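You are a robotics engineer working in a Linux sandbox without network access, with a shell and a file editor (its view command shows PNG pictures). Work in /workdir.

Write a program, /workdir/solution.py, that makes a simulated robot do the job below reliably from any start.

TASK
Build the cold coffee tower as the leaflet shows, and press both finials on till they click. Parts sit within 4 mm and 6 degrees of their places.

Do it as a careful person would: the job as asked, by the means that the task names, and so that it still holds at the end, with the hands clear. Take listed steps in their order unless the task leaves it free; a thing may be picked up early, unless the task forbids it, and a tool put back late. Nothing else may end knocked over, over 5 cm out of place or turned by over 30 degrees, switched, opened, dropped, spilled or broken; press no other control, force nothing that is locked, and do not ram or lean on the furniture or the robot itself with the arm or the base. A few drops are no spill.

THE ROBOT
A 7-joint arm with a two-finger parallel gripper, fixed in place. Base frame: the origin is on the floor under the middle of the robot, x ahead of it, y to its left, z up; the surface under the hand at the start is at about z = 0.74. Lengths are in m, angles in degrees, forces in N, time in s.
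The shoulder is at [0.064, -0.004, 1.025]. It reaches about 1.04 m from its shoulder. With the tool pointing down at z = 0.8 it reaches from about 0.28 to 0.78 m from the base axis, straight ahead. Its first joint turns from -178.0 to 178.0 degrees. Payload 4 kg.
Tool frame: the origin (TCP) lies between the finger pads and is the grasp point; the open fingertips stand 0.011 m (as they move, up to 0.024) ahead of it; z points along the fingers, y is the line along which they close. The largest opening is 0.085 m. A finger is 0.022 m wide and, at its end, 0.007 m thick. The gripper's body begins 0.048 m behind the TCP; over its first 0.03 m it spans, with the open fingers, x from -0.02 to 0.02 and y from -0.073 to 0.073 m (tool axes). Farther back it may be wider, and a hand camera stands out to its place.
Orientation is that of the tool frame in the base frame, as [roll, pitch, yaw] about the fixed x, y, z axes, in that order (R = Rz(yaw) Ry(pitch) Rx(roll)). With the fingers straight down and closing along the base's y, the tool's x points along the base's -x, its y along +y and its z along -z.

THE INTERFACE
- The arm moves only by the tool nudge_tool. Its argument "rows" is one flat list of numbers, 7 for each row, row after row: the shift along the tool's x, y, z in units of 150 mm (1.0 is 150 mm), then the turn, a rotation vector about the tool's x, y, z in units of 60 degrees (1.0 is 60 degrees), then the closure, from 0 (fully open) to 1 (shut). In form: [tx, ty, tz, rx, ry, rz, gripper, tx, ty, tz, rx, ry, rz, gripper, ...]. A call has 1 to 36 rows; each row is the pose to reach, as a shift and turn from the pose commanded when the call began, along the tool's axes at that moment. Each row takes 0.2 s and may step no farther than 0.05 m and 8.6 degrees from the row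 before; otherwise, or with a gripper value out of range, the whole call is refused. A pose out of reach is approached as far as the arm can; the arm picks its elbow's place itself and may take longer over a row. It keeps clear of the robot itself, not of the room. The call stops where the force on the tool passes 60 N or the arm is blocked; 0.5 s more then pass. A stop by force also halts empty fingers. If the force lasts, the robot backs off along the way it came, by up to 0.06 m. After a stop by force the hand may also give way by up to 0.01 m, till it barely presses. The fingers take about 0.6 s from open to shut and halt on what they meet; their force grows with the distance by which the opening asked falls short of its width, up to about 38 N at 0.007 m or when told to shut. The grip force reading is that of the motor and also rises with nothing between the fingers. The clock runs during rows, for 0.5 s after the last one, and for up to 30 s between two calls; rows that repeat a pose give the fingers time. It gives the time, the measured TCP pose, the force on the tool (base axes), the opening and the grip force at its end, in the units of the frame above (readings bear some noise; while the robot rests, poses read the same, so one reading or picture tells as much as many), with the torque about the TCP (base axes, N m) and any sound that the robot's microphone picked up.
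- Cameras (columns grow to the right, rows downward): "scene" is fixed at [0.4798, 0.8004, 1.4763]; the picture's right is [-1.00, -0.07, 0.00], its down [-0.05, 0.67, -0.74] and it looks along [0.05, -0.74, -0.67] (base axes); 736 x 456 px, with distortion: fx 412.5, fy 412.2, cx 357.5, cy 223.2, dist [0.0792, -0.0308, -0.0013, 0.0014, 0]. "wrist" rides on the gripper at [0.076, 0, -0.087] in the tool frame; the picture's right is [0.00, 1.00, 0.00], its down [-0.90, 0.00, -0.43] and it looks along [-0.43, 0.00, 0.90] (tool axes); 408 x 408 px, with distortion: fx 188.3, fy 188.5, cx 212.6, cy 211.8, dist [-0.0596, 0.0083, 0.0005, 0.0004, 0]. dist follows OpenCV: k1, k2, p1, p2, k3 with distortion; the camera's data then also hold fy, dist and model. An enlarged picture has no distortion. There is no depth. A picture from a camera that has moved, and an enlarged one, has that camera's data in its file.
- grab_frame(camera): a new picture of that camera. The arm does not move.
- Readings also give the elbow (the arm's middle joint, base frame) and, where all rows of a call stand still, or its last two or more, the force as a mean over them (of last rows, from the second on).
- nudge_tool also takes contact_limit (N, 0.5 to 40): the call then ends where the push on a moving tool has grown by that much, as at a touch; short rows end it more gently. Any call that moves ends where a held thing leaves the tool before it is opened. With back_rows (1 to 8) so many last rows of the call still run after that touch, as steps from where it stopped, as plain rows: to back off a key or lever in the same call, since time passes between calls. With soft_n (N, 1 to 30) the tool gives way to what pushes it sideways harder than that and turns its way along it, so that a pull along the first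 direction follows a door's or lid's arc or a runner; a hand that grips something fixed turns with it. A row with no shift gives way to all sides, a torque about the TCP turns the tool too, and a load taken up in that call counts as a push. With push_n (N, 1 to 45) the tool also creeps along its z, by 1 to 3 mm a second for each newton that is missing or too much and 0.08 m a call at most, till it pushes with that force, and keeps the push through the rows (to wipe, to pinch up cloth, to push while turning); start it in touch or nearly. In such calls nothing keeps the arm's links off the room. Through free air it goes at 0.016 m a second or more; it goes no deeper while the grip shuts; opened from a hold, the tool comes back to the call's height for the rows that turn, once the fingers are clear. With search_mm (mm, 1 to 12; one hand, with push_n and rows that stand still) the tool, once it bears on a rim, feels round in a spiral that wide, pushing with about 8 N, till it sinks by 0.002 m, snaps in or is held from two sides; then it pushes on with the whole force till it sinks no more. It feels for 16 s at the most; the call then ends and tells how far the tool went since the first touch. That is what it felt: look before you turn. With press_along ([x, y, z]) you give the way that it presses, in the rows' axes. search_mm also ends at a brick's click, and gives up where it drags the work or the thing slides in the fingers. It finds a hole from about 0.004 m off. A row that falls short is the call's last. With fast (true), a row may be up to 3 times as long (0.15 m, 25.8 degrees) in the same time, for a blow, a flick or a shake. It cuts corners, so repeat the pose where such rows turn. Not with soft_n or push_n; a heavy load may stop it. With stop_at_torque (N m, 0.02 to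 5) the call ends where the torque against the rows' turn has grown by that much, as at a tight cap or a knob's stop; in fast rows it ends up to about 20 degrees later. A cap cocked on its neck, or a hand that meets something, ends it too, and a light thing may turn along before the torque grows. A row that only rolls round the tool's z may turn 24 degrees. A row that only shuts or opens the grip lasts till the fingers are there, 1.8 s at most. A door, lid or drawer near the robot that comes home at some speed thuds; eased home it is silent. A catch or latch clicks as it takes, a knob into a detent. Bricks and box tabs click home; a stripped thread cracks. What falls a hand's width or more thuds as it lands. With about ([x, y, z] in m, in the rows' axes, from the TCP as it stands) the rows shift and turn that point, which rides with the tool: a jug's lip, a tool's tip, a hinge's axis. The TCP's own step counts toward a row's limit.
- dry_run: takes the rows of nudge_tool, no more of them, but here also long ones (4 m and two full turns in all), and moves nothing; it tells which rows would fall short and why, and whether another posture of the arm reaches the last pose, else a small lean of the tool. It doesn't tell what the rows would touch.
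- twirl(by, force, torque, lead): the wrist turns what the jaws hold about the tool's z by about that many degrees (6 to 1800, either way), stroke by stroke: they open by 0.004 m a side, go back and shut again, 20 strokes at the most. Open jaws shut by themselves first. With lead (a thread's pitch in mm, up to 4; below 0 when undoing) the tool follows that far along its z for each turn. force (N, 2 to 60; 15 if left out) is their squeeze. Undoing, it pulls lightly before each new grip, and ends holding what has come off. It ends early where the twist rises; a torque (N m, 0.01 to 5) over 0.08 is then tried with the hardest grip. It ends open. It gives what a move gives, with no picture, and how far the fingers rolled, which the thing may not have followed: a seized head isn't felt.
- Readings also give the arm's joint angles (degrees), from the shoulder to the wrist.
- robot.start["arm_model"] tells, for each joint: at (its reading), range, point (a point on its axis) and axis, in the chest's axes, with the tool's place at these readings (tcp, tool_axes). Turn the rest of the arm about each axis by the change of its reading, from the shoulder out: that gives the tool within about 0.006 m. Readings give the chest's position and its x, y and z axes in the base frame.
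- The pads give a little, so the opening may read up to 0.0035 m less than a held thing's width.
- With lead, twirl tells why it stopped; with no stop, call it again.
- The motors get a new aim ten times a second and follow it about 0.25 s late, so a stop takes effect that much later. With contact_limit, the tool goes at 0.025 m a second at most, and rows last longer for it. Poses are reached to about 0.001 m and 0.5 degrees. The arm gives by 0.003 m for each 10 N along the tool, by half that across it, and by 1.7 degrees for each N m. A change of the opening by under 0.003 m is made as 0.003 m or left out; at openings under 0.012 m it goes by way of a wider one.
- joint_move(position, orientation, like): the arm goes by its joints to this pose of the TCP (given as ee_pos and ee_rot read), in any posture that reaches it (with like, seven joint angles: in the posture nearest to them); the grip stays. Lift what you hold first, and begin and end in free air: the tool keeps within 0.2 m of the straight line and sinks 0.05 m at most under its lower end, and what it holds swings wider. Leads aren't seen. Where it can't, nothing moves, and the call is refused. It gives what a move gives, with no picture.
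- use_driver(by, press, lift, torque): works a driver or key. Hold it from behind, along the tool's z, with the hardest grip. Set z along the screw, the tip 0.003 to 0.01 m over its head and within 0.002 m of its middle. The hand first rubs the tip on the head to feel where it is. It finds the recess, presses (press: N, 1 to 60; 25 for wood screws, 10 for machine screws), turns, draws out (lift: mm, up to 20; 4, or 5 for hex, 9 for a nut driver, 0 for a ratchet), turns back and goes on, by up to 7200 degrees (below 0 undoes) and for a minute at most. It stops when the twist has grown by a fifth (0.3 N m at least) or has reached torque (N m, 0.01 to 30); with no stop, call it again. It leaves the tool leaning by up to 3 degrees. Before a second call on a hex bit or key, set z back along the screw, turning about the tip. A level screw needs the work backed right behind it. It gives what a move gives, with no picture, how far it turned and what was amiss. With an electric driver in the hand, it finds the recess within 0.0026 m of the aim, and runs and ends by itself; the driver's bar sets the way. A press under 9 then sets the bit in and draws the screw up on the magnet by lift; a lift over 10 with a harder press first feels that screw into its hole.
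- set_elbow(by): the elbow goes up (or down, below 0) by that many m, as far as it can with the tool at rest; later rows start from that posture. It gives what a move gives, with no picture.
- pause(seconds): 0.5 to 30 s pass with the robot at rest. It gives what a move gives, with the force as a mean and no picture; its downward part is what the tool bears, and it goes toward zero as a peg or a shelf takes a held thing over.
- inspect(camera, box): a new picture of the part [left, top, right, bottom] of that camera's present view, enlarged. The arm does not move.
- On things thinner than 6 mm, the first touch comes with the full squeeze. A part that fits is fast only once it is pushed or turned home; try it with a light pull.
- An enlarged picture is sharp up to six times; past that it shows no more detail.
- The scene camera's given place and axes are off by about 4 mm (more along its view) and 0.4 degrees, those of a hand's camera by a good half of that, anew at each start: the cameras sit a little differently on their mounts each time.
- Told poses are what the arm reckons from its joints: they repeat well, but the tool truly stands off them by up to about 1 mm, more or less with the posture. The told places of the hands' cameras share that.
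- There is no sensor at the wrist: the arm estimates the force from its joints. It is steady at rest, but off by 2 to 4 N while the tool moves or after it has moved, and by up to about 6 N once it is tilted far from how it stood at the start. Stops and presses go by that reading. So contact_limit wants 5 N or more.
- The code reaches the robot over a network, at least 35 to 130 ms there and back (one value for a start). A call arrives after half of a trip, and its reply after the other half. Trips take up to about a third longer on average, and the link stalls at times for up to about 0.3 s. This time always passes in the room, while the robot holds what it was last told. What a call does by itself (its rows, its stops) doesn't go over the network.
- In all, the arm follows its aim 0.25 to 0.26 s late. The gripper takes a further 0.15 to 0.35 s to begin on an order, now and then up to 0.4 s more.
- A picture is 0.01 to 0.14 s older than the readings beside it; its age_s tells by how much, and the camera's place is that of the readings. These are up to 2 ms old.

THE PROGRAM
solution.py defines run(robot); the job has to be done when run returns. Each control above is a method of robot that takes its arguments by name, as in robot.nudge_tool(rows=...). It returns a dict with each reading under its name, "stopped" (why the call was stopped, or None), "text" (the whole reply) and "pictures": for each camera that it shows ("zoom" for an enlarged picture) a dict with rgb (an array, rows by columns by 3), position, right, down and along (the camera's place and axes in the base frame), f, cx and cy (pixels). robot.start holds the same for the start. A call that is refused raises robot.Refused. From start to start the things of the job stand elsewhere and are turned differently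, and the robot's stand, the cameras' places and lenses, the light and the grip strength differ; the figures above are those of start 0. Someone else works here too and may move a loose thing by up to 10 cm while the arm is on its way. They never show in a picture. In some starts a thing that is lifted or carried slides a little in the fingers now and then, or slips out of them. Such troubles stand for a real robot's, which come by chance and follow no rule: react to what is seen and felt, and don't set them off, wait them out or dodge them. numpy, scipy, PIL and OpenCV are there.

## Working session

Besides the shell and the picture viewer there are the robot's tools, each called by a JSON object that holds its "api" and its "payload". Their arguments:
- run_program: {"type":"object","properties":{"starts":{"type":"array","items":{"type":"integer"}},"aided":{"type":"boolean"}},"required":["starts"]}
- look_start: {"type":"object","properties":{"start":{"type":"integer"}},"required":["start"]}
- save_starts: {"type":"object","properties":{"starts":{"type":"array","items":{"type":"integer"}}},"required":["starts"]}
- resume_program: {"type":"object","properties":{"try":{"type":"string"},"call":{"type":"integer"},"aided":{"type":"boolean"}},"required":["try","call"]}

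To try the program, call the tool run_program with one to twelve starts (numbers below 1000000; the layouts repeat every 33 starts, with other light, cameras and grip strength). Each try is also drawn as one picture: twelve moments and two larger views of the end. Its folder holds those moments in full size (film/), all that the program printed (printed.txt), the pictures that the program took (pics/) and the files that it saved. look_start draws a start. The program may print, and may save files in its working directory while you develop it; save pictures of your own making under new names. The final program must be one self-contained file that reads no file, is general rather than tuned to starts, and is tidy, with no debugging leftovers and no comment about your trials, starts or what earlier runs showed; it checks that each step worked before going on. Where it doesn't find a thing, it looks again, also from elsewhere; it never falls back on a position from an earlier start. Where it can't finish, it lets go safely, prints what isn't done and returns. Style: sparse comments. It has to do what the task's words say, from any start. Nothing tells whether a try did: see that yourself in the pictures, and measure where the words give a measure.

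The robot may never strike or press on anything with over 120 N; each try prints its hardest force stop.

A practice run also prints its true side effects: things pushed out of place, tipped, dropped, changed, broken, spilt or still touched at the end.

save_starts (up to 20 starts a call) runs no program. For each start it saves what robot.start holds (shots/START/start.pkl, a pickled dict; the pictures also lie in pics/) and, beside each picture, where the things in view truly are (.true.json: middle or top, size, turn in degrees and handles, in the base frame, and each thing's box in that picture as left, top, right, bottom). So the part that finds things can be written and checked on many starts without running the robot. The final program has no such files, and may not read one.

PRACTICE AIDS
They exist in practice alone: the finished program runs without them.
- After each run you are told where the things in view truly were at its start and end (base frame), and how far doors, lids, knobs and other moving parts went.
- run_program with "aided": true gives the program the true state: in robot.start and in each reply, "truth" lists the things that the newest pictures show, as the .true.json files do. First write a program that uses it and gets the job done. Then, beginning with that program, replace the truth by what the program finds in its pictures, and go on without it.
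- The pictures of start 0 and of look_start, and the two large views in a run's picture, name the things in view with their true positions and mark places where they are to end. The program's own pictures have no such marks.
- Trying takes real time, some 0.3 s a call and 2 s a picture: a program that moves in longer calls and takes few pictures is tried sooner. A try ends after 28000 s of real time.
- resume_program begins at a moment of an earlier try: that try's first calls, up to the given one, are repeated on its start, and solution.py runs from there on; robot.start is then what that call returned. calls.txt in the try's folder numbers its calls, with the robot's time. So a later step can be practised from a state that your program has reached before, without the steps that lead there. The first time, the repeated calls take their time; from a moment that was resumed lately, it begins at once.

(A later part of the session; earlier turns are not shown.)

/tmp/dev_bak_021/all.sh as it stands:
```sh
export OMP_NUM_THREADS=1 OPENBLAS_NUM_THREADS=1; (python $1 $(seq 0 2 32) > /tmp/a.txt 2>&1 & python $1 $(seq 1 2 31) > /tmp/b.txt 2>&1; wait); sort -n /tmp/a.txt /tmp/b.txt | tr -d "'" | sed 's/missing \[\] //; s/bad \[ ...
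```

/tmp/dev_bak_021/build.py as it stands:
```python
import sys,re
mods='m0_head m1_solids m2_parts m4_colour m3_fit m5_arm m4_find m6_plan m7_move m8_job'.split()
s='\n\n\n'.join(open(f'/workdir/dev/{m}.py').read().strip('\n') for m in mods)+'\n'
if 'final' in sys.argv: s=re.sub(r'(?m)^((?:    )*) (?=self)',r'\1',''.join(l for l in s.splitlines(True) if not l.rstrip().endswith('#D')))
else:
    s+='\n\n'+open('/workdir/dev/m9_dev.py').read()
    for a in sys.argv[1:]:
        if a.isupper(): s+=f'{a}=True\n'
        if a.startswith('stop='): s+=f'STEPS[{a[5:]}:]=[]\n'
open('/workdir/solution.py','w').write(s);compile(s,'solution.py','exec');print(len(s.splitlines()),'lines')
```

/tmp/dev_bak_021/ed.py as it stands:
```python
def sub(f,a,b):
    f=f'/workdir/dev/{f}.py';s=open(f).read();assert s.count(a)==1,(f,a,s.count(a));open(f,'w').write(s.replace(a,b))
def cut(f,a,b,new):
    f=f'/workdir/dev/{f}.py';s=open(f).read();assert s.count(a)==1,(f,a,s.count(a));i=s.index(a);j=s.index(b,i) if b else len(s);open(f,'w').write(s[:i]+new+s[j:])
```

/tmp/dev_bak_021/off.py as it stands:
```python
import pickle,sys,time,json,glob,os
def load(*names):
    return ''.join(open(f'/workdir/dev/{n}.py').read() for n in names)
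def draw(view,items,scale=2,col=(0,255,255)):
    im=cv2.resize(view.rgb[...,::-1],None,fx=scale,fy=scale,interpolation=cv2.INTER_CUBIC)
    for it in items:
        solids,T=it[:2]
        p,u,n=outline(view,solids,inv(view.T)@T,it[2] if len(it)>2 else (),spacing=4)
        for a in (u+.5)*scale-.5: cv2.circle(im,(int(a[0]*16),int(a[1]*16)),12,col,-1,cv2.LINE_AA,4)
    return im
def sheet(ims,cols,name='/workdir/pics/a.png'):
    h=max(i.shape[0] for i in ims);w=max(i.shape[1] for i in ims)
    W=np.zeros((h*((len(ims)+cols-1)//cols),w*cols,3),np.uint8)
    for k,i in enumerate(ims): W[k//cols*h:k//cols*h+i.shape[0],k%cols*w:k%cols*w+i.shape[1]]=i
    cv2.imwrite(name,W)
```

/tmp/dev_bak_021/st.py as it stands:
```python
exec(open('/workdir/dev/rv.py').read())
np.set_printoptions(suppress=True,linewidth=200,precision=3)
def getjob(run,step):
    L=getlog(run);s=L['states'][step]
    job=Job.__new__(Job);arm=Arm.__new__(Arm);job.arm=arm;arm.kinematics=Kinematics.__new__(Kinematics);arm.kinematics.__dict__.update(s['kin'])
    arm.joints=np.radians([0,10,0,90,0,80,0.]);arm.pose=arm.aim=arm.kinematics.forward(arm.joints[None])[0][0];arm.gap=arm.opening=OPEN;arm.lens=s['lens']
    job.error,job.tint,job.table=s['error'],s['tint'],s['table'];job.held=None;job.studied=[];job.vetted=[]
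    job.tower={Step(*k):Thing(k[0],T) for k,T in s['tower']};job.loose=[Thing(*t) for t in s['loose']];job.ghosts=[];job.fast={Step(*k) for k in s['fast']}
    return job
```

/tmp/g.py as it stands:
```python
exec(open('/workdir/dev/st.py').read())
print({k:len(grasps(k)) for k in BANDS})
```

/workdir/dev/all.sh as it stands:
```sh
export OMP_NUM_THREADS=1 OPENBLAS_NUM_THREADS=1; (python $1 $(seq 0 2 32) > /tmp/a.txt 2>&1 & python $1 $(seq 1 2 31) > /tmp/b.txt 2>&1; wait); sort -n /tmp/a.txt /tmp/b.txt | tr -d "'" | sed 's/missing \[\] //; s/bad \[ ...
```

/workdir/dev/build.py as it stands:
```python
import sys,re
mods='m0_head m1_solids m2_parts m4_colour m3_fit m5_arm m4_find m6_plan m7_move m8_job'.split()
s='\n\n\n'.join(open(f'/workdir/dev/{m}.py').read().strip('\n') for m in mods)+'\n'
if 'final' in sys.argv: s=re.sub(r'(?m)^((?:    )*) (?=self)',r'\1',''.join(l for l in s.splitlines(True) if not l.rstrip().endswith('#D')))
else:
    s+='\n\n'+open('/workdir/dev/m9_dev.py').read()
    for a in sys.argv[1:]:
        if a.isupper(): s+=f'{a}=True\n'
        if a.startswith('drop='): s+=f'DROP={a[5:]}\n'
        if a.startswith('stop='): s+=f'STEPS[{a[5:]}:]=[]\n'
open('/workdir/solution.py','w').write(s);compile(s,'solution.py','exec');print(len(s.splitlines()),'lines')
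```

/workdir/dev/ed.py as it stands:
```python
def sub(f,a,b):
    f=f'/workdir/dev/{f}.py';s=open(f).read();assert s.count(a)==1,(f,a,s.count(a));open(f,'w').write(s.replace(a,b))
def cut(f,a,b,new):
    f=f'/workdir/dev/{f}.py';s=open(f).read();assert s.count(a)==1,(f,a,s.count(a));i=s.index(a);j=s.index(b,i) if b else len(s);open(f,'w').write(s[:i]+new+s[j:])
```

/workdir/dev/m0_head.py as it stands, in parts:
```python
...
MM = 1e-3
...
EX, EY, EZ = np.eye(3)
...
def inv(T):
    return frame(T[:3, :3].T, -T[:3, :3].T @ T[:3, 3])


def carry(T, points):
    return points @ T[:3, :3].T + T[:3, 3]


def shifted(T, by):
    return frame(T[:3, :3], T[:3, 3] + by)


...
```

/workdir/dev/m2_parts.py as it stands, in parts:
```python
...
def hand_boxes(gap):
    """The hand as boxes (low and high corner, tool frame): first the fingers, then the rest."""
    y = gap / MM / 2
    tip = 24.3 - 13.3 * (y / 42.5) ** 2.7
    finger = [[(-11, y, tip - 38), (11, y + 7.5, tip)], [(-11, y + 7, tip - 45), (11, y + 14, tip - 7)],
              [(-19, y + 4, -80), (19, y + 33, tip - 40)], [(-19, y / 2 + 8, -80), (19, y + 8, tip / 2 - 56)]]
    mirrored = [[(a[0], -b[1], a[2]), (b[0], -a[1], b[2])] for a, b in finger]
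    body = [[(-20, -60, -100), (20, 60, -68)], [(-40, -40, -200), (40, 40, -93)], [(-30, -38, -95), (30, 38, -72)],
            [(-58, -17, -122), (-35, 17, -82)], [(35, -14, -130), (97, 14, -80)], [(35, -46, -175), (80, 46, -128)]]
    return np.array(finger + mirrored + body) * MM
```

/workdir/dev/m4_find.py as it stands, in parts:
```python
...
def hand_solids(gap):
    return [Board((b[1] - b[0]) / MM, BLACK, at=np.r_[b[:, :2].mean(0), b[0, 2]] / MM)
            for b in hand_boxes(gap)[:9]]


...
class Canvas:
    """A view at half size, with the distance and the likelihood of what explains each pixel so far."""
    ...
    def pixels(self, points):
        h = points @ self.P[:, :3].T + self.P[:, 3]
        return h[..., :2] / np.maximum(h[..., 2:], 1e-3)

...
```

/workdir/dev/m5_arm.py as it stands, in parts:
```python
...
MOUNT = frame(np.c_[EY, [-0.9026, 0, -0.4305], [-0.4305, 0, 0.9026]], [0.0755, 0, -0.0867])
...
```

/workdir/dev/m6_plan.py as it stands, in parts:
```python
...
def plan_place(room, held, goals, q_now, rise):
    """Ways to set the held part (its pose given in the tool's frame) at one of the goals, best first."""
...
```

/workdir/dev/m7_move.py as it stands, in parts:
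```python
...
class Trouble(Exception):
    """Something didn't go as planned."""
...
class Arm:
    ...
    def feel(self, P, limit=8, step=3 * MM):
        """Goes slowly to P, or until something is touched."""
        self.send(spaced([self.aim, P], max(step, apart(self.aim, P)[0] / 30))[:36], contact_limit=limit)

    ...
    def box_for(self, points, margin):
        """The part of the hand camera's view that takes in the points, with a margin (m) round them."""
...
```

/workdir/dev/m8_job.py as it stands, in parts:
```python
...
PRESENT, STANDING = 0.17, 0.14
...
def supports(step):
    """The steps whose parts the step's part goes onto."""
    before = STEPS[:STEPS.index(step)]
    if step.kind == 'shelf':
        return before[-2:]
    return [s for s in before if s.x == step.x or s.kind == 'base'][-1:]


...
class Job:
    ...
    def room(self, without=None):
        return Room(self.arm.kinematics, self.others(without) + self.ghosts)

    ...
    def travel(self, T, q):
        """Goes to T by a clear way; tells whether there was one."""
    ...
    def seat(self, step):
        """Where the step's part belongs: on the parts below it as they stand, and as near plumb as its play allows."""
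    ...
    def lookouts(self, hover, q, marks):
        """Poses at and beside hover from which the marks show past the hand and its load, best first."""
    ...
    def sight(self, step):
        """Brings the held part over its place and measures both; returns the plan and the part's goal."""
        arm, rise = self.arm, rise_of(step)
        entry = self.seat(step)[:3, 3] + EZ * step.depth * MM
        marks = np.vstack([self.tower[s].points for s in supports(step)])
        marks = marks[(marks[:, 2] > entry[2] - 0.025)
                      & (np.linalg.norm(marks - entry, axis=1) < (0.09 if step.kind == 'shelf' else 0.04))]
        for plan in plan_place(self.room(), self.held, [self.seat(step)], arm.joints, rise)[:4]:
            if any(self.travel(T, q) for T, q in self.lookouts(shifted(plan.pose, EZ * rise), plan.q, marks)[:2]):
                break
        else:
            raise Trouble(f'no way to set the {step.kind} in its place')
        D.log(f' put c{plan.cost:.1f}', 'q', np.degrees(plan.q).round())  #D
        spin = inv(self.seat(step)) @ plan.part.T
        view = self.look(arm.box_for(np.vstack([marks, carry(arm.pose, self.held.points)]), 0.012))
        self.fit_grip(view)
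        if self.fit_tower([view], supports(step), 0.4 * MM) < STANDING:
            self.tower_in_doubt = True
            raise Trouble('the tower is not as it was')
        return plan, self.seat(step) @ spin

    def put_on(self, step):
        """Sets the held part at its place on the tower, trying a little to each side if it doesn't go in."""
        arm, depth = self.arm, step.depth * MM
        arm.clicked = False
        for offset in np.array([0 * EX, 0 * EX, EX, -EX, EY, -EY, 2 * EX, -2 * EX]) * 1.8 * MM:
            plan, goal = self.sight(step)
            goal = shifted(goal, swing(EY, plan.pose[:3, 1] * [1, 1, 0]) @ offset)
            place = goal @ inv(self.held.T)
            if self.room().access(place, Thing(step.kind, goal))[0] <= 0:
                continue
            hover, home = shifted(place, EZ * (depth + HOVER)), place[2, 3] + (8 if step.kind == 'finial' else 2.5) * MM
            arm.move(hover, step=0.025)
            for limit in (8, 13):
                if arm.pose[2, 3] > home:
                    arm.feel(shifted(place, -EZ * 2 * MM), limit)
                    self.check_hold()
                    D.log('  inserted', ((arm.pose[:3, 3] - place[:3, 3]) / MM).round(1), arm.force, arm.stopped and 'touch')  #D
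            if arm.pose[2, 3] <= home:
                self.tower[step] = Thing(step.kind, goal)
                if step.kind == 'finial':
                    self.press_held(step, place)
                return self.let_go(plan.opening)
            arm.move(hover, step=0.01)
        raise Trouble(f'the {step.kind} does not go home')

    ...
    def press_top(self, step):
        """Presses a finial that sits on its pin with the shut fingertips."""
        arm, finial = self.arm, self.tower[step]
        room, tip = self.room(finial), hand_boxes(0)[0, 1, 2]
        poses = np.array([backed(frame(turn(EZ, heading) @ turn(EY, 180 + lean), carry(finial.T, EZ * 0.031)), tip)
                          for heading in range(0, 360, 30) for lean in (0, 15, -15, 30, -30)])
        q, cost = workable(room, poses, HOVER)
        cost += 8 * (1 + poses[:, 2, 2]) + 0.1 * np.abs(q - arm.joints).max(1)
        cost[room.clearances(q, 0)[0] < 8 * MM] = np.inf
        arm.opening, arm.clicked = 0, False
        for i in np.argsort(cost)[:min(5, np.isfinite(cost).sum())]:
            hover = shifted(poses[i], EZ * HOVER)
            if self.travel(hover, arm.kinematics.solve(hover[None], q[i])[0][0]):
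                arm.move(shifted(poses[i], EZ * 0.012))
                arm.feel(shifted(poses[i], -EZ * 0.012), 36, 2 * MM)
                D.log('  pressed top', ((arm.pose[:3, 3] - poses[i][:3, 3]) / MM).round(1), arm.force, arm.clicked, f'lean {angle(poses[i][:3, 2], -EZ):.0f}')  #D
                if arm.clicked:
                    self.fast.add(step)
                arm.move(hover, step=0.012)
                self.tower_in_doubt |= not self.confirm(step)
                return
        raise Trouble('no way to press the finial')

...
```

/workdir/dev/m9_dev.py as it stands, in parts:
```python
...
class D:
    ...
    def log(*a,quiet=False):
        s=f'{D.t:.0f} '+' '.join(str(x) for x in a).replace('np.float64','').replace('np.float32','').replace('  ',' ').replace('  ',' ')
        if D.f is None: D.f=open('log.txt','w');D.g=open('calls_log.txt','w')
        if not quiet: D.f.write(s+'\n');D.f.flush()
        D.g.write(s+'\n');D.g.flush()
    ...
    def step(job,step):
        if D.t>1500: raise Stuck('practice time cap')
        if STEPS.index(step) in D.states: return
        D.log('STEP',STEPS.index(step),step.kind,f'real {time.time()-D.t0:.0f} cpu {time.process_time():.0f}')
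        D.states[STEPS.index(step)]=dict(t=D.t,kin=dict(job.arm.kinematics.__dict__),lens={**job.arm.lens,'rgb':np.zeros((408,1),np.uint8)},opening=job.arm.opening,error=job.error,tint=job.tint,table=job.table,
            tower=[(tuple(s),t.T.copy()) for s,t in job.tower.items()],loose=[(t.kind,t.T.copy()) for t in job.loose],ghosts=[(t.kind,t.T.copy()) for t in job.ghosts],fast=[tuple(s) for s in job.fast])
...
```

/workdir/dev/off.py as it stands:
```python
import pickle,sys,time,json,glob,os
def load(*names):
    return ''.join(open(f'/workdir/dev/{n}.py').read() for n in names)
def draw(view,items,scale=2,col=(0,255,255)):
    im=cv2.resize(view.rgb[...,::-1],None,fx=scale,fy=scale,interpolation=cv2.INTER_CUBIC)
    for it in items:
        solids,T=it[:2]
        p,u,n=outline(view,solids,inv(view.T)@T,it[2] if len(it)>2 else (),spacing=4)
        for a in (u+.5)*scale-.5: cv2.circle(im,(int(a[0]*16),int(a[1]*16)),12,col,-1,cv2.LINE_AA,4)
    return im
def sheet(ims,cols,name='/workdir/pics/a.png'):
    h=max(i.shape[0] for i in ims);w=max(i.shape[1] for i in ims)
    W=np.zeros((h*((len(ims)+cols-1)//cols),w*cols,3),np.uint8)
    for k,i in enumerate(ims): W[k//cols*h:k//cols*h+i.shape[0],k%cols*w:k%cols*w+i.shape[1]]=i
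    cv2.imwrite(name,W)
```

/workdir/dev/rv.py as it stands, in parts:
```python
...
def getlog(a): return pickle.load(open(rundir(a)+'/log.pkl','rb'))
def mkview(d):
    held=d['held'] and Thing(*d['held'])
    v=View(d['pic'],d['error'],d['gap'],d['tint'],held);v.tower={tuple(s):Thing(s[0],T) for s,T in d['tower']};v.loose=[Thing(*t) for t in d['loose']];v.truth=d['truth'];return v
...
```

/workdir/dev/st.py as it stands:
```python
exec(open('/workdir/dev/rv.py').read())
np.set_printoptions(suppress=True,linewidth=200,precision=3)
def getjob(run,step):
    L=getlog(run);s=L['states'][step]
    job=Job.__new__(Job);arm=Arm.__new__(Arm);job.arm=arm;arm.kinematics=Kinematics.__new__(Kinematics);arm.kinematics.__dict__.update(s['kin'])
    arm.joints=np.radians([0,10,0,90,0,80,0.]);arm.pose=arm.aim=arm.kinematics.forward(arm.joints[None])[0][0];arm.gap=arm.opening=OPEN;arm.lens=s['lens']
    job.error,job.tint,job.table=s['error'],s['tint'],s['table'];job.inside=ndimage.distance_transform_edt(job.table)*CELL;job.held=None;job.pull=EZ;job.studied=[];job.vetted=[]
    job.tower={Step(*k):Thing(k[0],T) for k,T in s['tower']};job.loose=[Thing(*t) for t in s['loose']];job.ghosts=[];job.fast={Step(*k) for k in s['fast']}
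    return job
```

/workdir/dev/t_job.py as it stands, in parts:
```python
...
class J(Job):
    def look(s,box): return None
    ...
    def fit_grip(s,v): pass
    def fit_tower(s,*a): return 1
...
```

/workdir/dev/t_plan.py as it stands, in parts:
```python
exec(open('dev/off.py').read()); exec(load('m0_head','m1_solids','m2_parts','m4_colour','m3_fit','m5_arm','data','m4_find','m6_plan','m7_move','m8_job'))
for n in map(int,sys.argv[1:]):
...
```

```bash
cd /workdir; grep -h "text:" runs/032_start1033/calls_log.txt | cut -d' ' -f2- | sed 's/[0-9.]\+/N/g' | sort | uniq -c | sort -rn | head -8 | cut -c1-250; for d in runs/032_start*; do grep -B3 "pressed" $d/calls_log.txt | grep -E "rows 3[56]|text" | sed 's/gap.*q/q/' | cut -c1-170; done | grep -v "snap$" | awk '{$1="";print}' | head -40
```

```text
      2  text: heard: snap
 call 13 rows 35 err (10.8 -0.1 -7.2 -0.3 1.0 -0.9) F [-4.3 1.3 25.6] q [-32. 30. -5. 86. -47. 93. 125.] [0.506 0.017 1.082]
 call 12 rows 35 err (10.7 0.5 0.4 -0.0 0.9 0.5) F [ 1.1 1.3 26.4] q [ 69. 46. 15. 99. 70. 92. -143.] [0.505 0.181 1.069]
 call 11 rows 35 err (-7.4 -0.3 -2.0 0.2 -1.0 0.2) F [-3. -8.8 20.7] q [ 52. 33. 3. 108. 58. 98. 34.] [0.434 0.04 1.07 ]
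 call 11 rows 35 err (-10.1 -0.7 -2.0 -0.2 -0.7 0.5) F [-3.4 -7.3 19.5] q [43. 43. 6. 86. 66. 95. 48.] [0.572 0.056 1.072]
 call 9 rows 35 err (-8.2 0.4 -3.4 -0.1 -0.7 -0.7) F [-1.5 0. 14.1] q [-26. 43. -4. 72. -54. 101. -56.] [0.564 0.057 1.074]
 call 15 rows 36 err (-0.2 -0.0 -11.9 0.4 0.6 -0.1) F [-2.3 -0.8 17.2] q [ 8. 27. -1. 60. 0. 92. -39.] [0.563 0.076 1.108]
 call 9 rows 35 err (-11.3 0.5 -1.8 0.0 -0.7 -0.4) F [-1.2 -0.8 12.1] q [-25. 54. -8. 61. -70. 91. -64.] [0.698 0.069 1.076]
 call 15 rows 36 err (3.1 -0.6 -12.7 0.1 0.9 -0.1) F [-1.7 -0.4 14.2] q [ 8. 35. 0. 48. 2. 81. -8.] [0.694 0.081 1.108]
 call 15 rows 36 err (3.1 -0.3 -12.5 -0.1 1.0 0.2) F [-0.9 -0.7 14.3] q [ 8. 36. -2. 47. 4. 81. -9.] [0.696 0.084 1.108]
 call 13 rows 35 err (4.8 0.5 -3.9 -0.0 0.5 -0.3) F [-0.7 -0.8 19.1] q [-49. 29. -3. 89. -44. 97. 130.] [ 0.451 -0.101 1.075]
 call 11 rows 35 err (-6.9 -0.6 -1.4 0.1 -0.7 0.1) F [-0.1 -2.1 20.7] q [ 56. 23. 1. 130. 49. 96. 20.] [ 0.314 -0.038 1.068]
 call 12 rows 35 err (5.9 0.3 -6.1 -0.5 0.5 -0.3) F [ 0.8 2.8 19.4] q [-48. 15. 1. 100. -36. 95. 134.] [ 0.369 -0.081 1.08 ]
 call 9 rows 35 err (-10.7 -0.2 -1.6 0.0 -0.9 0.5) F [ 5.4 1.9 25.8] q [36. 41. 8. 91. 59. 99. 44.] [ 0.511 -0.042 1.073]
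 call 11 rows 35 err (-7.0 -0.4 -1.1 -0.2 -1.0 0.4) F [-0.9 -1.5 17.5] q [ 52. 33. 3. 110. 59. 97. 33.] [0.433 0.038 1.069]
 call 9 rows 35 err (-10.2 -0.1 -1.8 0.0 -1.0 0.4) F [-1. -2.3 16.9] q [43. 43. 6. 86. 66. 94. 48.] [0.572 0.054 1.073]
 call 9 rows 35 err (6.9 -1.1 -5.7 0.3 1.1 0.1) F [-0.8 -1.8 17.1] q [ 23. -13. -2. 129. 50. 38. -76.] [0.441 0.018 1.082]
 call 15 rows 36 err (0.5 -1.0 -11.5 0.8 0.1 -0.3) F [-0.8 0.4 20.8] q [ 4. 11. 2. 83. -0. 85. -91.] [0.458 0.013 1.108]
 call 11 rows 35 err (-8.0 -0.4 -1.6 0.4 -0.5 0.5) F [-1. -0.2 23.3] q [ 65. 40. 8. 93. 56. 101. 42.] [0.452 0.166 1.069]
 call 9 rows 35 err (6.5 1.5 -6.1 -0.3 0.8 -0.2) F [ 0.3 -0.3 13.6] q [-39. 2. 3. 117. -55. 51. 95.] [ 0.485 -0.117 1.081]
 call 15 rows 36 err (0.3 0.7 -11.8 -0.6 0.2 0.0) F [-2.2 1.8 18.8] q [-13. 19. 2. 72. -0. 88. 45.] [ 0.501 -0.111 1.108]
 call 9 rows 35 err (10.5 0.3 1.5 -0.2 0.8 0.4) F [-0.5 2.3 14.8] q [ 31. 57. 18. 73. 69. 94. -128.] [ 0.636 -0.086 1.069]
 call 9 rows 35 err (-7.6 0.0 -1.5 -0.2 -0.8 -0.4) F [ 0.7 0.4 19.8] q [-65. 38. -4. 97. -66. 93. -42.] [ 0.49 -0.199 1.07 ]
 call 13 rows 35 err (8.3 0.0 -1.7 0.1 0.7 0.3) F [-2.2 1.9 23.6] q [ 37. 40. 5. 93. 59. 101. -139.] [ 0.492 -0.028 1.07 ]
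 call 9 rows 35 err (-7.8 0.2 -7.1 -0.6 -0.5 0.3) F [ 0. -0.7 16.7] q [21. 35. 4. 67. 42. 88. 74.] [ 0.61 -0.04 1.082]
 call 11 rows 35 err (-4.9 -0.0 -5.2 -0.2 -0.3 0.3) F [-0.9 -1.5 18.8] q [26. 27. 3. 82. 36. 96. 55.] [ 0.475 -0.02 1.079]
 call 12 rows 35 err (12.1 0.2 -2.0 -0.2 0.8 -0.6) F [ 3.5 -1. 25.4] q [-60. 45. -6. 82. -62. 101. 132.] [ 0.511 -0.193 1.074]
 call 9 rows 35 err (-11.0 -0.4 0.3 0.1 -1.1 0.5) F [-1.7 2.2 24.7] q [ 42. 44. 9. 103. 70. 97. 33.] [ 0.514 -0.023 1.068]
 call 12 rows 35 err (6.1 0.3 -6.6 0.1 0.4 -0.4) F [ 1.5 -2.4 20.9] q [-39. 20. -2. 92. -38. 92. 126.] [ 0.438 -0.044 1.082]
 call 13 rows 35 err (9.1 0.3 -6.2 -0.1 0.8 -0.5) F [ 0.5 -0.1 21.9] q [-32. 38. -3. 71. -49. 96. 118.] [ 0.576 -0.028 1.08 ]
```

```bash
cd /workdir; export OMP_NUM_THREADS=1; python3 - <<'E'
import glob,re,numpy as np,collections
R=collections.defaultdict(list)
for f in glob.glob('runs/032_*/log.txt')+glob.glob('runs/025_*/log.txt')+glob.glob('runs/021_*/log.txt'):
    L=open(f).read().split('\n');kind=None
    for i,l in enumerate(L):
        if m:=re.match(r'\d+ STEP \d+ (.*) real',l): kind=m[1]
        if ' tower (' in l and ' grip ' in L[i-1]:
            a=np.array(re.findall(r'([\d.]+)/(\d+)',l),float);R[kind].append((round((a[:,0]*a[:,1]).sum()/(1+a[:,1].sum()),2),int(a[:,1].sum())))
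for k,v in R.items(): print(k,len(v),'median',np.median([x[0] for x in v]),'lowest',sorted(v)[:4],'fewest',sorted(x[1] for x in v)[:3])
E
S=0.7 C=4 python3 dev/rv.py 032_start1076 77 77p 83 83p
```

```text
carafe 36 median 0.485 lowest [(np.float64(0.4), 350), (np.float64(0.4), 353), (np.float64(0.42), 357), (np.float64(0.43), 309)] fewest [299, 306, 306]
medium post 72 median 0.455 lowest [(np.float64(0.35), 67), (np.float64(0.36), 452), (np.float64(0.36), 547), (np.float64(0.37), 303)] fewest [67, 179, 201]
shelf 102 median 0.36 lowest [(np.float64(0.25), 83), (np.float64(0.25), 113), (np.float64(0.26), 125), (np.float64(0.26), 133)] fewest [28, 41, 62]
funnel 36 median 0.43 lowest [(np.float64(0.3), 250), (np.float64(0.32), 267), (np.float64(0.36), 399), (np.float64(0.37), 228)] fewest [228, 250, 267]
short post 70 median 0.41 lowest [(np.float64(0.26), 82), (np.float64(0.27), 72), (np.float64(0.32), 389), (np.float64(0.33), 179)] fewest [72, 82, 106]
beaker 34 median 0.32 lowest [(np.float64(0.25), 209), (np.float64(0.25), 222), (np.float64(0.25), 228), (np.float64(0.27), 205)] fewest [89, 204, 205]
basket 36 median 0.27 lowest [(np.float64(0.13), 386), (np.float64(0.17), 459), (np.float64(0.19), 583), (np.float64(0.21), 564)] fewest [386, 425, 425]
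disc 33 median 0.37 lowest [(np.float64(0.26), 472), (np.float64(0.29), 290), (np.float64(0.3), 523), (np.float64(0.3), 561)] fewest [192, 206, 221]
long post 73 median 0.33 lowest [(np.float64(0.08), 36), (np.float64(0.22), 255), (np.float64(0.25), 195), (np.float64(0.25), 239)] fewest [36, 74, 76]
finial 62 median 0.45 lowest [(np.float64(0.27), 72), (np.float64(0.28), 76), (np.float64(0.31), 105), (np.float64(0.34), 118)] fewest [69, 72, 75]
valve 32 median 0.49 lowest [(np.float64(0.25), 141), (np.float64(0.26), 141), (np.float64(0.36), 191), (np.float64(0.38), 387)] fewest [111, 141, 141]
flask 31 median 0.37 lowest [(np.float64(0.18), 352), (np.float64(0.24), 446), (np.float64(0.26), 287), (np.float64(0.26), 348)] fewest [256, 263, 273]
lid 31 median 0.32 lowest [(np.float64(0.22), 766), (np.float64(0.25), 681), (np.float64(0.26), 722), (np.float64(0.27), 709)] fewest [557, 597, 597]
```

View /workdir/pics/a.png

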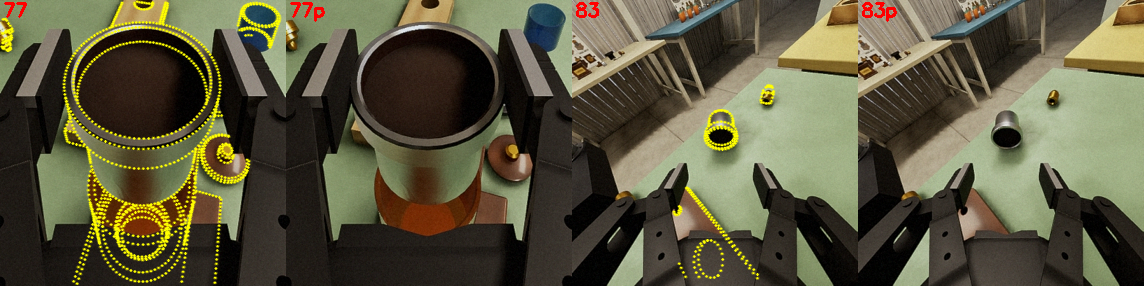

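```bash
cd /workdir; export OMP_NUM_THREADS=1; cat > /tmp/p.py <<'E'
exec(open('/workdir/dev/st.py').read())
ims=[]
for run,i in (('032_start1076',83),('032_start1089',13),('032_start1083',20),('032_start1076',77)):
    L=getlog(run)
    if i<70: i=next(k for k in range(i,200) if L['views'][k]['pic']['f']<L['views'][k]['pic']['rgb'].shape[0]*.55)
    v=mkview(L['views'][i]);c=Canvas(v,L['table']);im=v.rgb.copy();print(run,i,im.shape,v.f,v.c,v.gap)
    m=cv2.resize((c.depth==0).astype(np.uint8),im.shape[1::-1],interpolation=0);e=m-cv2.erode(m,np.ones((3,3)));im=np.clip(im.astype(float)**.7*5.3,0,255).astype(np.uint8);im[e>0]=(255,0,0)
    M=MOUNT@L['views'][i]['error']
    for p,col in (((20,0,-68),(0,255,0)),((20,0,-48),(0,0,255)),((30,0,-72),(255,255,0)),((20,0,-58),(0,255,255))):
        for y in range(-40,41,10):
            u=v.pixels(carry(inv(M),np.array([p[0],y,p[2]])*MM));cv2.circle(im,tuple(int(a) for a in u),2,col,-1)
    ims.append(cv2.resize(im[...,::-1],(480,480)))
sheet(ims,4)
E
python3 /tmp/p.py
```

```text
032_start1076 83 (408, 408, 3) 168.4 [212.8 212. ] 0.0684
032_start1089 13 (408, 408, 3) 168.4 [212.8 212. ] 0.0692
032_start1083 21 (408, 408, 3) 168.4 [212.8 212. ] 0.036
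032_start1076 77 (408, 408, 3) 474.6 [205.3  -8.5] 0.054
```

View /workdir/pics/a.png

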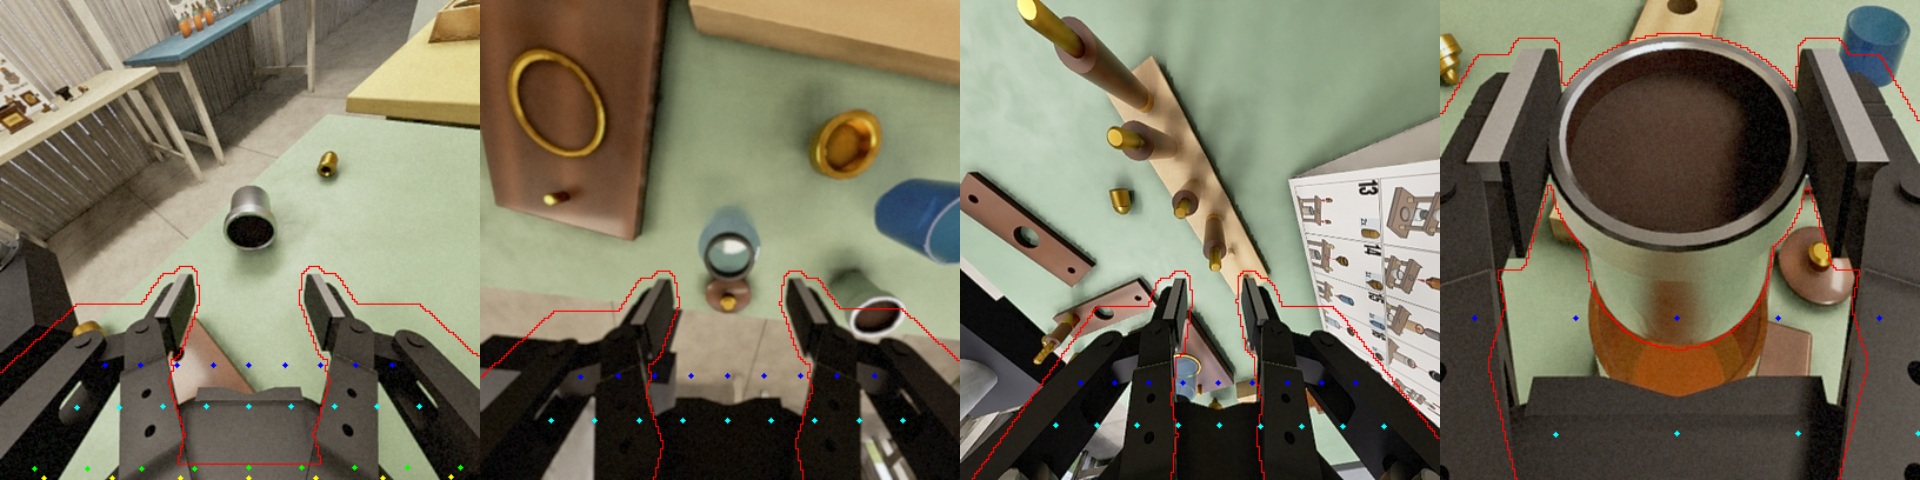

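```bash
cd /workdir; export OMP_NUM_THREADS=1 OPENBLAS_NUM_THREADS=1; cat > /tmp/e4.py <<'E'
from ed import *
sub('m2_parts',"[(-40, -40, -200), (40, 40, -93)], [(-30, -38, -95), (30, 38, -72)],","[(-35, -36, -95), (35, 36, -62)], [(-40, -40, -200), (40, 40, -93)],")
sub('m4_find',"hand_boxes(gap)[:9]","hand_boxes(gap)[:10]")
sub('m8_job',"arm.feel(shifted(poses[i], -EZ * 0.012), 36, 2 * MM)","arm.feel(shifted(poses[i], -EZ * 0.026), 30, 2 * MM)")
cut('m8_job',"        for plan in plan_place(self.room(), self.held, [self.seat(step)]","    def put_on(",'''        looks = 0
        for plan in plan_place(self.room(), self.held, [self.seat(step)], arm.joints, rise)[:4]:
            spin = inv(self.seat(step)) @ plan.part.T
            for T, q in self.lookouts(shifted(plan.pose, EZ * rise), plan.q, marks)[:2]:
                if looks < 2 and self.travel(T, q):
                    D.log(f' put c{plan.cost:.1f}', 'q', np.degrees(plan.q).round())  #D
                    looks += 1
                    view = self.look(arm.box_for(np.vstack([marks, carry(arm.pose, self.held.points)]), 0.012))
                    self.fit_grip(view)
                    if self.fit_tower([view], supports(step), 0.4 * MM) > STANDING:
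                        return plan, self.seat(step) @ spin
        self.tower_in_doubt |= looks > 0
        raise Trouble('the tower is not as it was' if looks else f'no way to set the {step.kind} in its place')

''')
E
cd dev; PYTHONPATH=. python3 /tmp/e4.py; cd ..; python3 /tmp/g.py; cat dev/t_job.py
```

```text
{'shelf': 370, 'short post': 2686, 'medium post': 3042, 'long post': 3189, 'carafe': 1470, 'funnel': 1236, 'beaker': 1555, 'basket': 980, 'disc': 622, 'finial': 2305, 'valve': 1277, 'flask': 1486, 'lid': 432, 'upturned disc': 622, 'upturned lid': 140, 'wedged carafe': 282, 'wedged funnel': 18, 'wedged beaker': 99, 'wedged basket': 582, 'wedged valve': 16, 'wedged flask': 82, 'wedged lid': 140}
# offline: runs the job's planning with an ideal arm and no vision, from the surveyed layouts (or RUN:step)
exec(open('/workdir/dev/st.py').read())
class Fake(Arm):
    def __init__(s,K,q,lens): s.kinematics,s.joints,s.lens=K,q,lens;s.pose=s.aim=K.forward(q[None])[0][0];s.gap=s.opening=OPEN;s.stopped=None;s.clicked=False;s.force=0;s.t=0;s.worst=(1,);s.n=0
    def check(s,qs):
        c=s.job.room().arm_clearance(*s.kinematics.forward(qs)[1::-1]).min();s.worst=min(s.worst,(round(c,3),len(s.job.tower)))
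    def send(s,poses,**o):
        qs=[]
        for P in poses: q,ok=s.kinematics.solve(P[None],s.joints);s.joints=q[0];qs.append(q[0])
        s.check(np.array(qs));s.pose=s.aim=poses[-1] if ok[0] else s.kinematics.forward(q)[0][0];s.t+=.2*len(poses)+.6
        s.gap=s.opening if s.opening else s.grabbed;s.clicked=True
    def call(s,c,goal,like,**o):
        q=np.radians(like);s.check(np.linspace(s.joints,q,20));s.t+=.7+np.degrees(abs(q-s.joints).max())/20;s.joints=q;s.pose=s.aim=goal;s.n+=1
    class robot: joint_move=None
class J(Job):
    def look(s,box): return None
    def drop_absent(s,v): return False
    def relocate(s,part,*a): s.arm.grabbed=width_of(part.kind)
    def fit_grip(s,v): pass
    def fit_tower(s,*a): return 1
    def confirm(s,*a): return True
    def check_tower(s): pass
    def study(s,p): s.studied.append(p);s.view_anew(p.middle,.05,[])
    def search(s): s.loose+=s.ghosts;s.ghosts=[]
def log(*a,quiet=False):
    if a[0] in('TROUBLE',' moved early') or os.environ.get('V') and not quiet: out.append(' '.join(map(str,a)))
D.log=log;D.step=lambda *a:0
_pd=Job.put_down
def pd(s,g): out.append(f'down {s.held.kind}@{len(s.tower)}');_pd(s,g)
J.put_down=pd
if sys.argv[0].endswith('t_job.py'):
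  for n in sys.argv[1:]:
    out=[];t0=time.time()
    if ':' in n: job=getjob(n.split(':')[0],int(n.split(':')[1]));job.arm=Fake(job.arm.kinematics,job.arm.joints,job.arm.lens)
    else:
        job=getjob('016_start6',1);st,lg=survey(int(n));job.arm=Fake(Kinematics(st),np.radians(lg[-1][2]['joint angles']),job.arm.lens)
        job.table=pickle.load(open(f'dev/found/table{n}.pkl','rb')) if os.path.exists(f'dev/found/table{n}.pkl') else job.table
        job.inside=ndimage.distance_transform_edt(job.table)*CELL;job.loose,job.tower=[],{};job.take_note([Thing(*f[:2]) for f in pickle.load(open(f'dev/found/found{n}.pkl','rb'))])
    job.__class__=J;job.arm.job=job;job.tower_in_doubt=False
    so=sys.stdout;sys.stdout=open('/dev/null','w')
    try: job.build()
    except Stuck as e: out.append(f'STUCK {e}')
    sys.stdout=so
    print(n,f'cpu {time.time()-t0:.0f} sim {job.arm.t:.0f} jm {job.arm.n} arm',*job.arm.worst,'; '.join(dict.fromkeys(out)) if not os.environ.get('V') else '\n'.join(out),flush=True)
```

```bash
cd /workdir; python3 dev/build.py drop=0.3; nohup bash dev/all.sh dev/t_job.py > /tmp/tjob.txt 2>&1 &
```

```text
2264 lines
```

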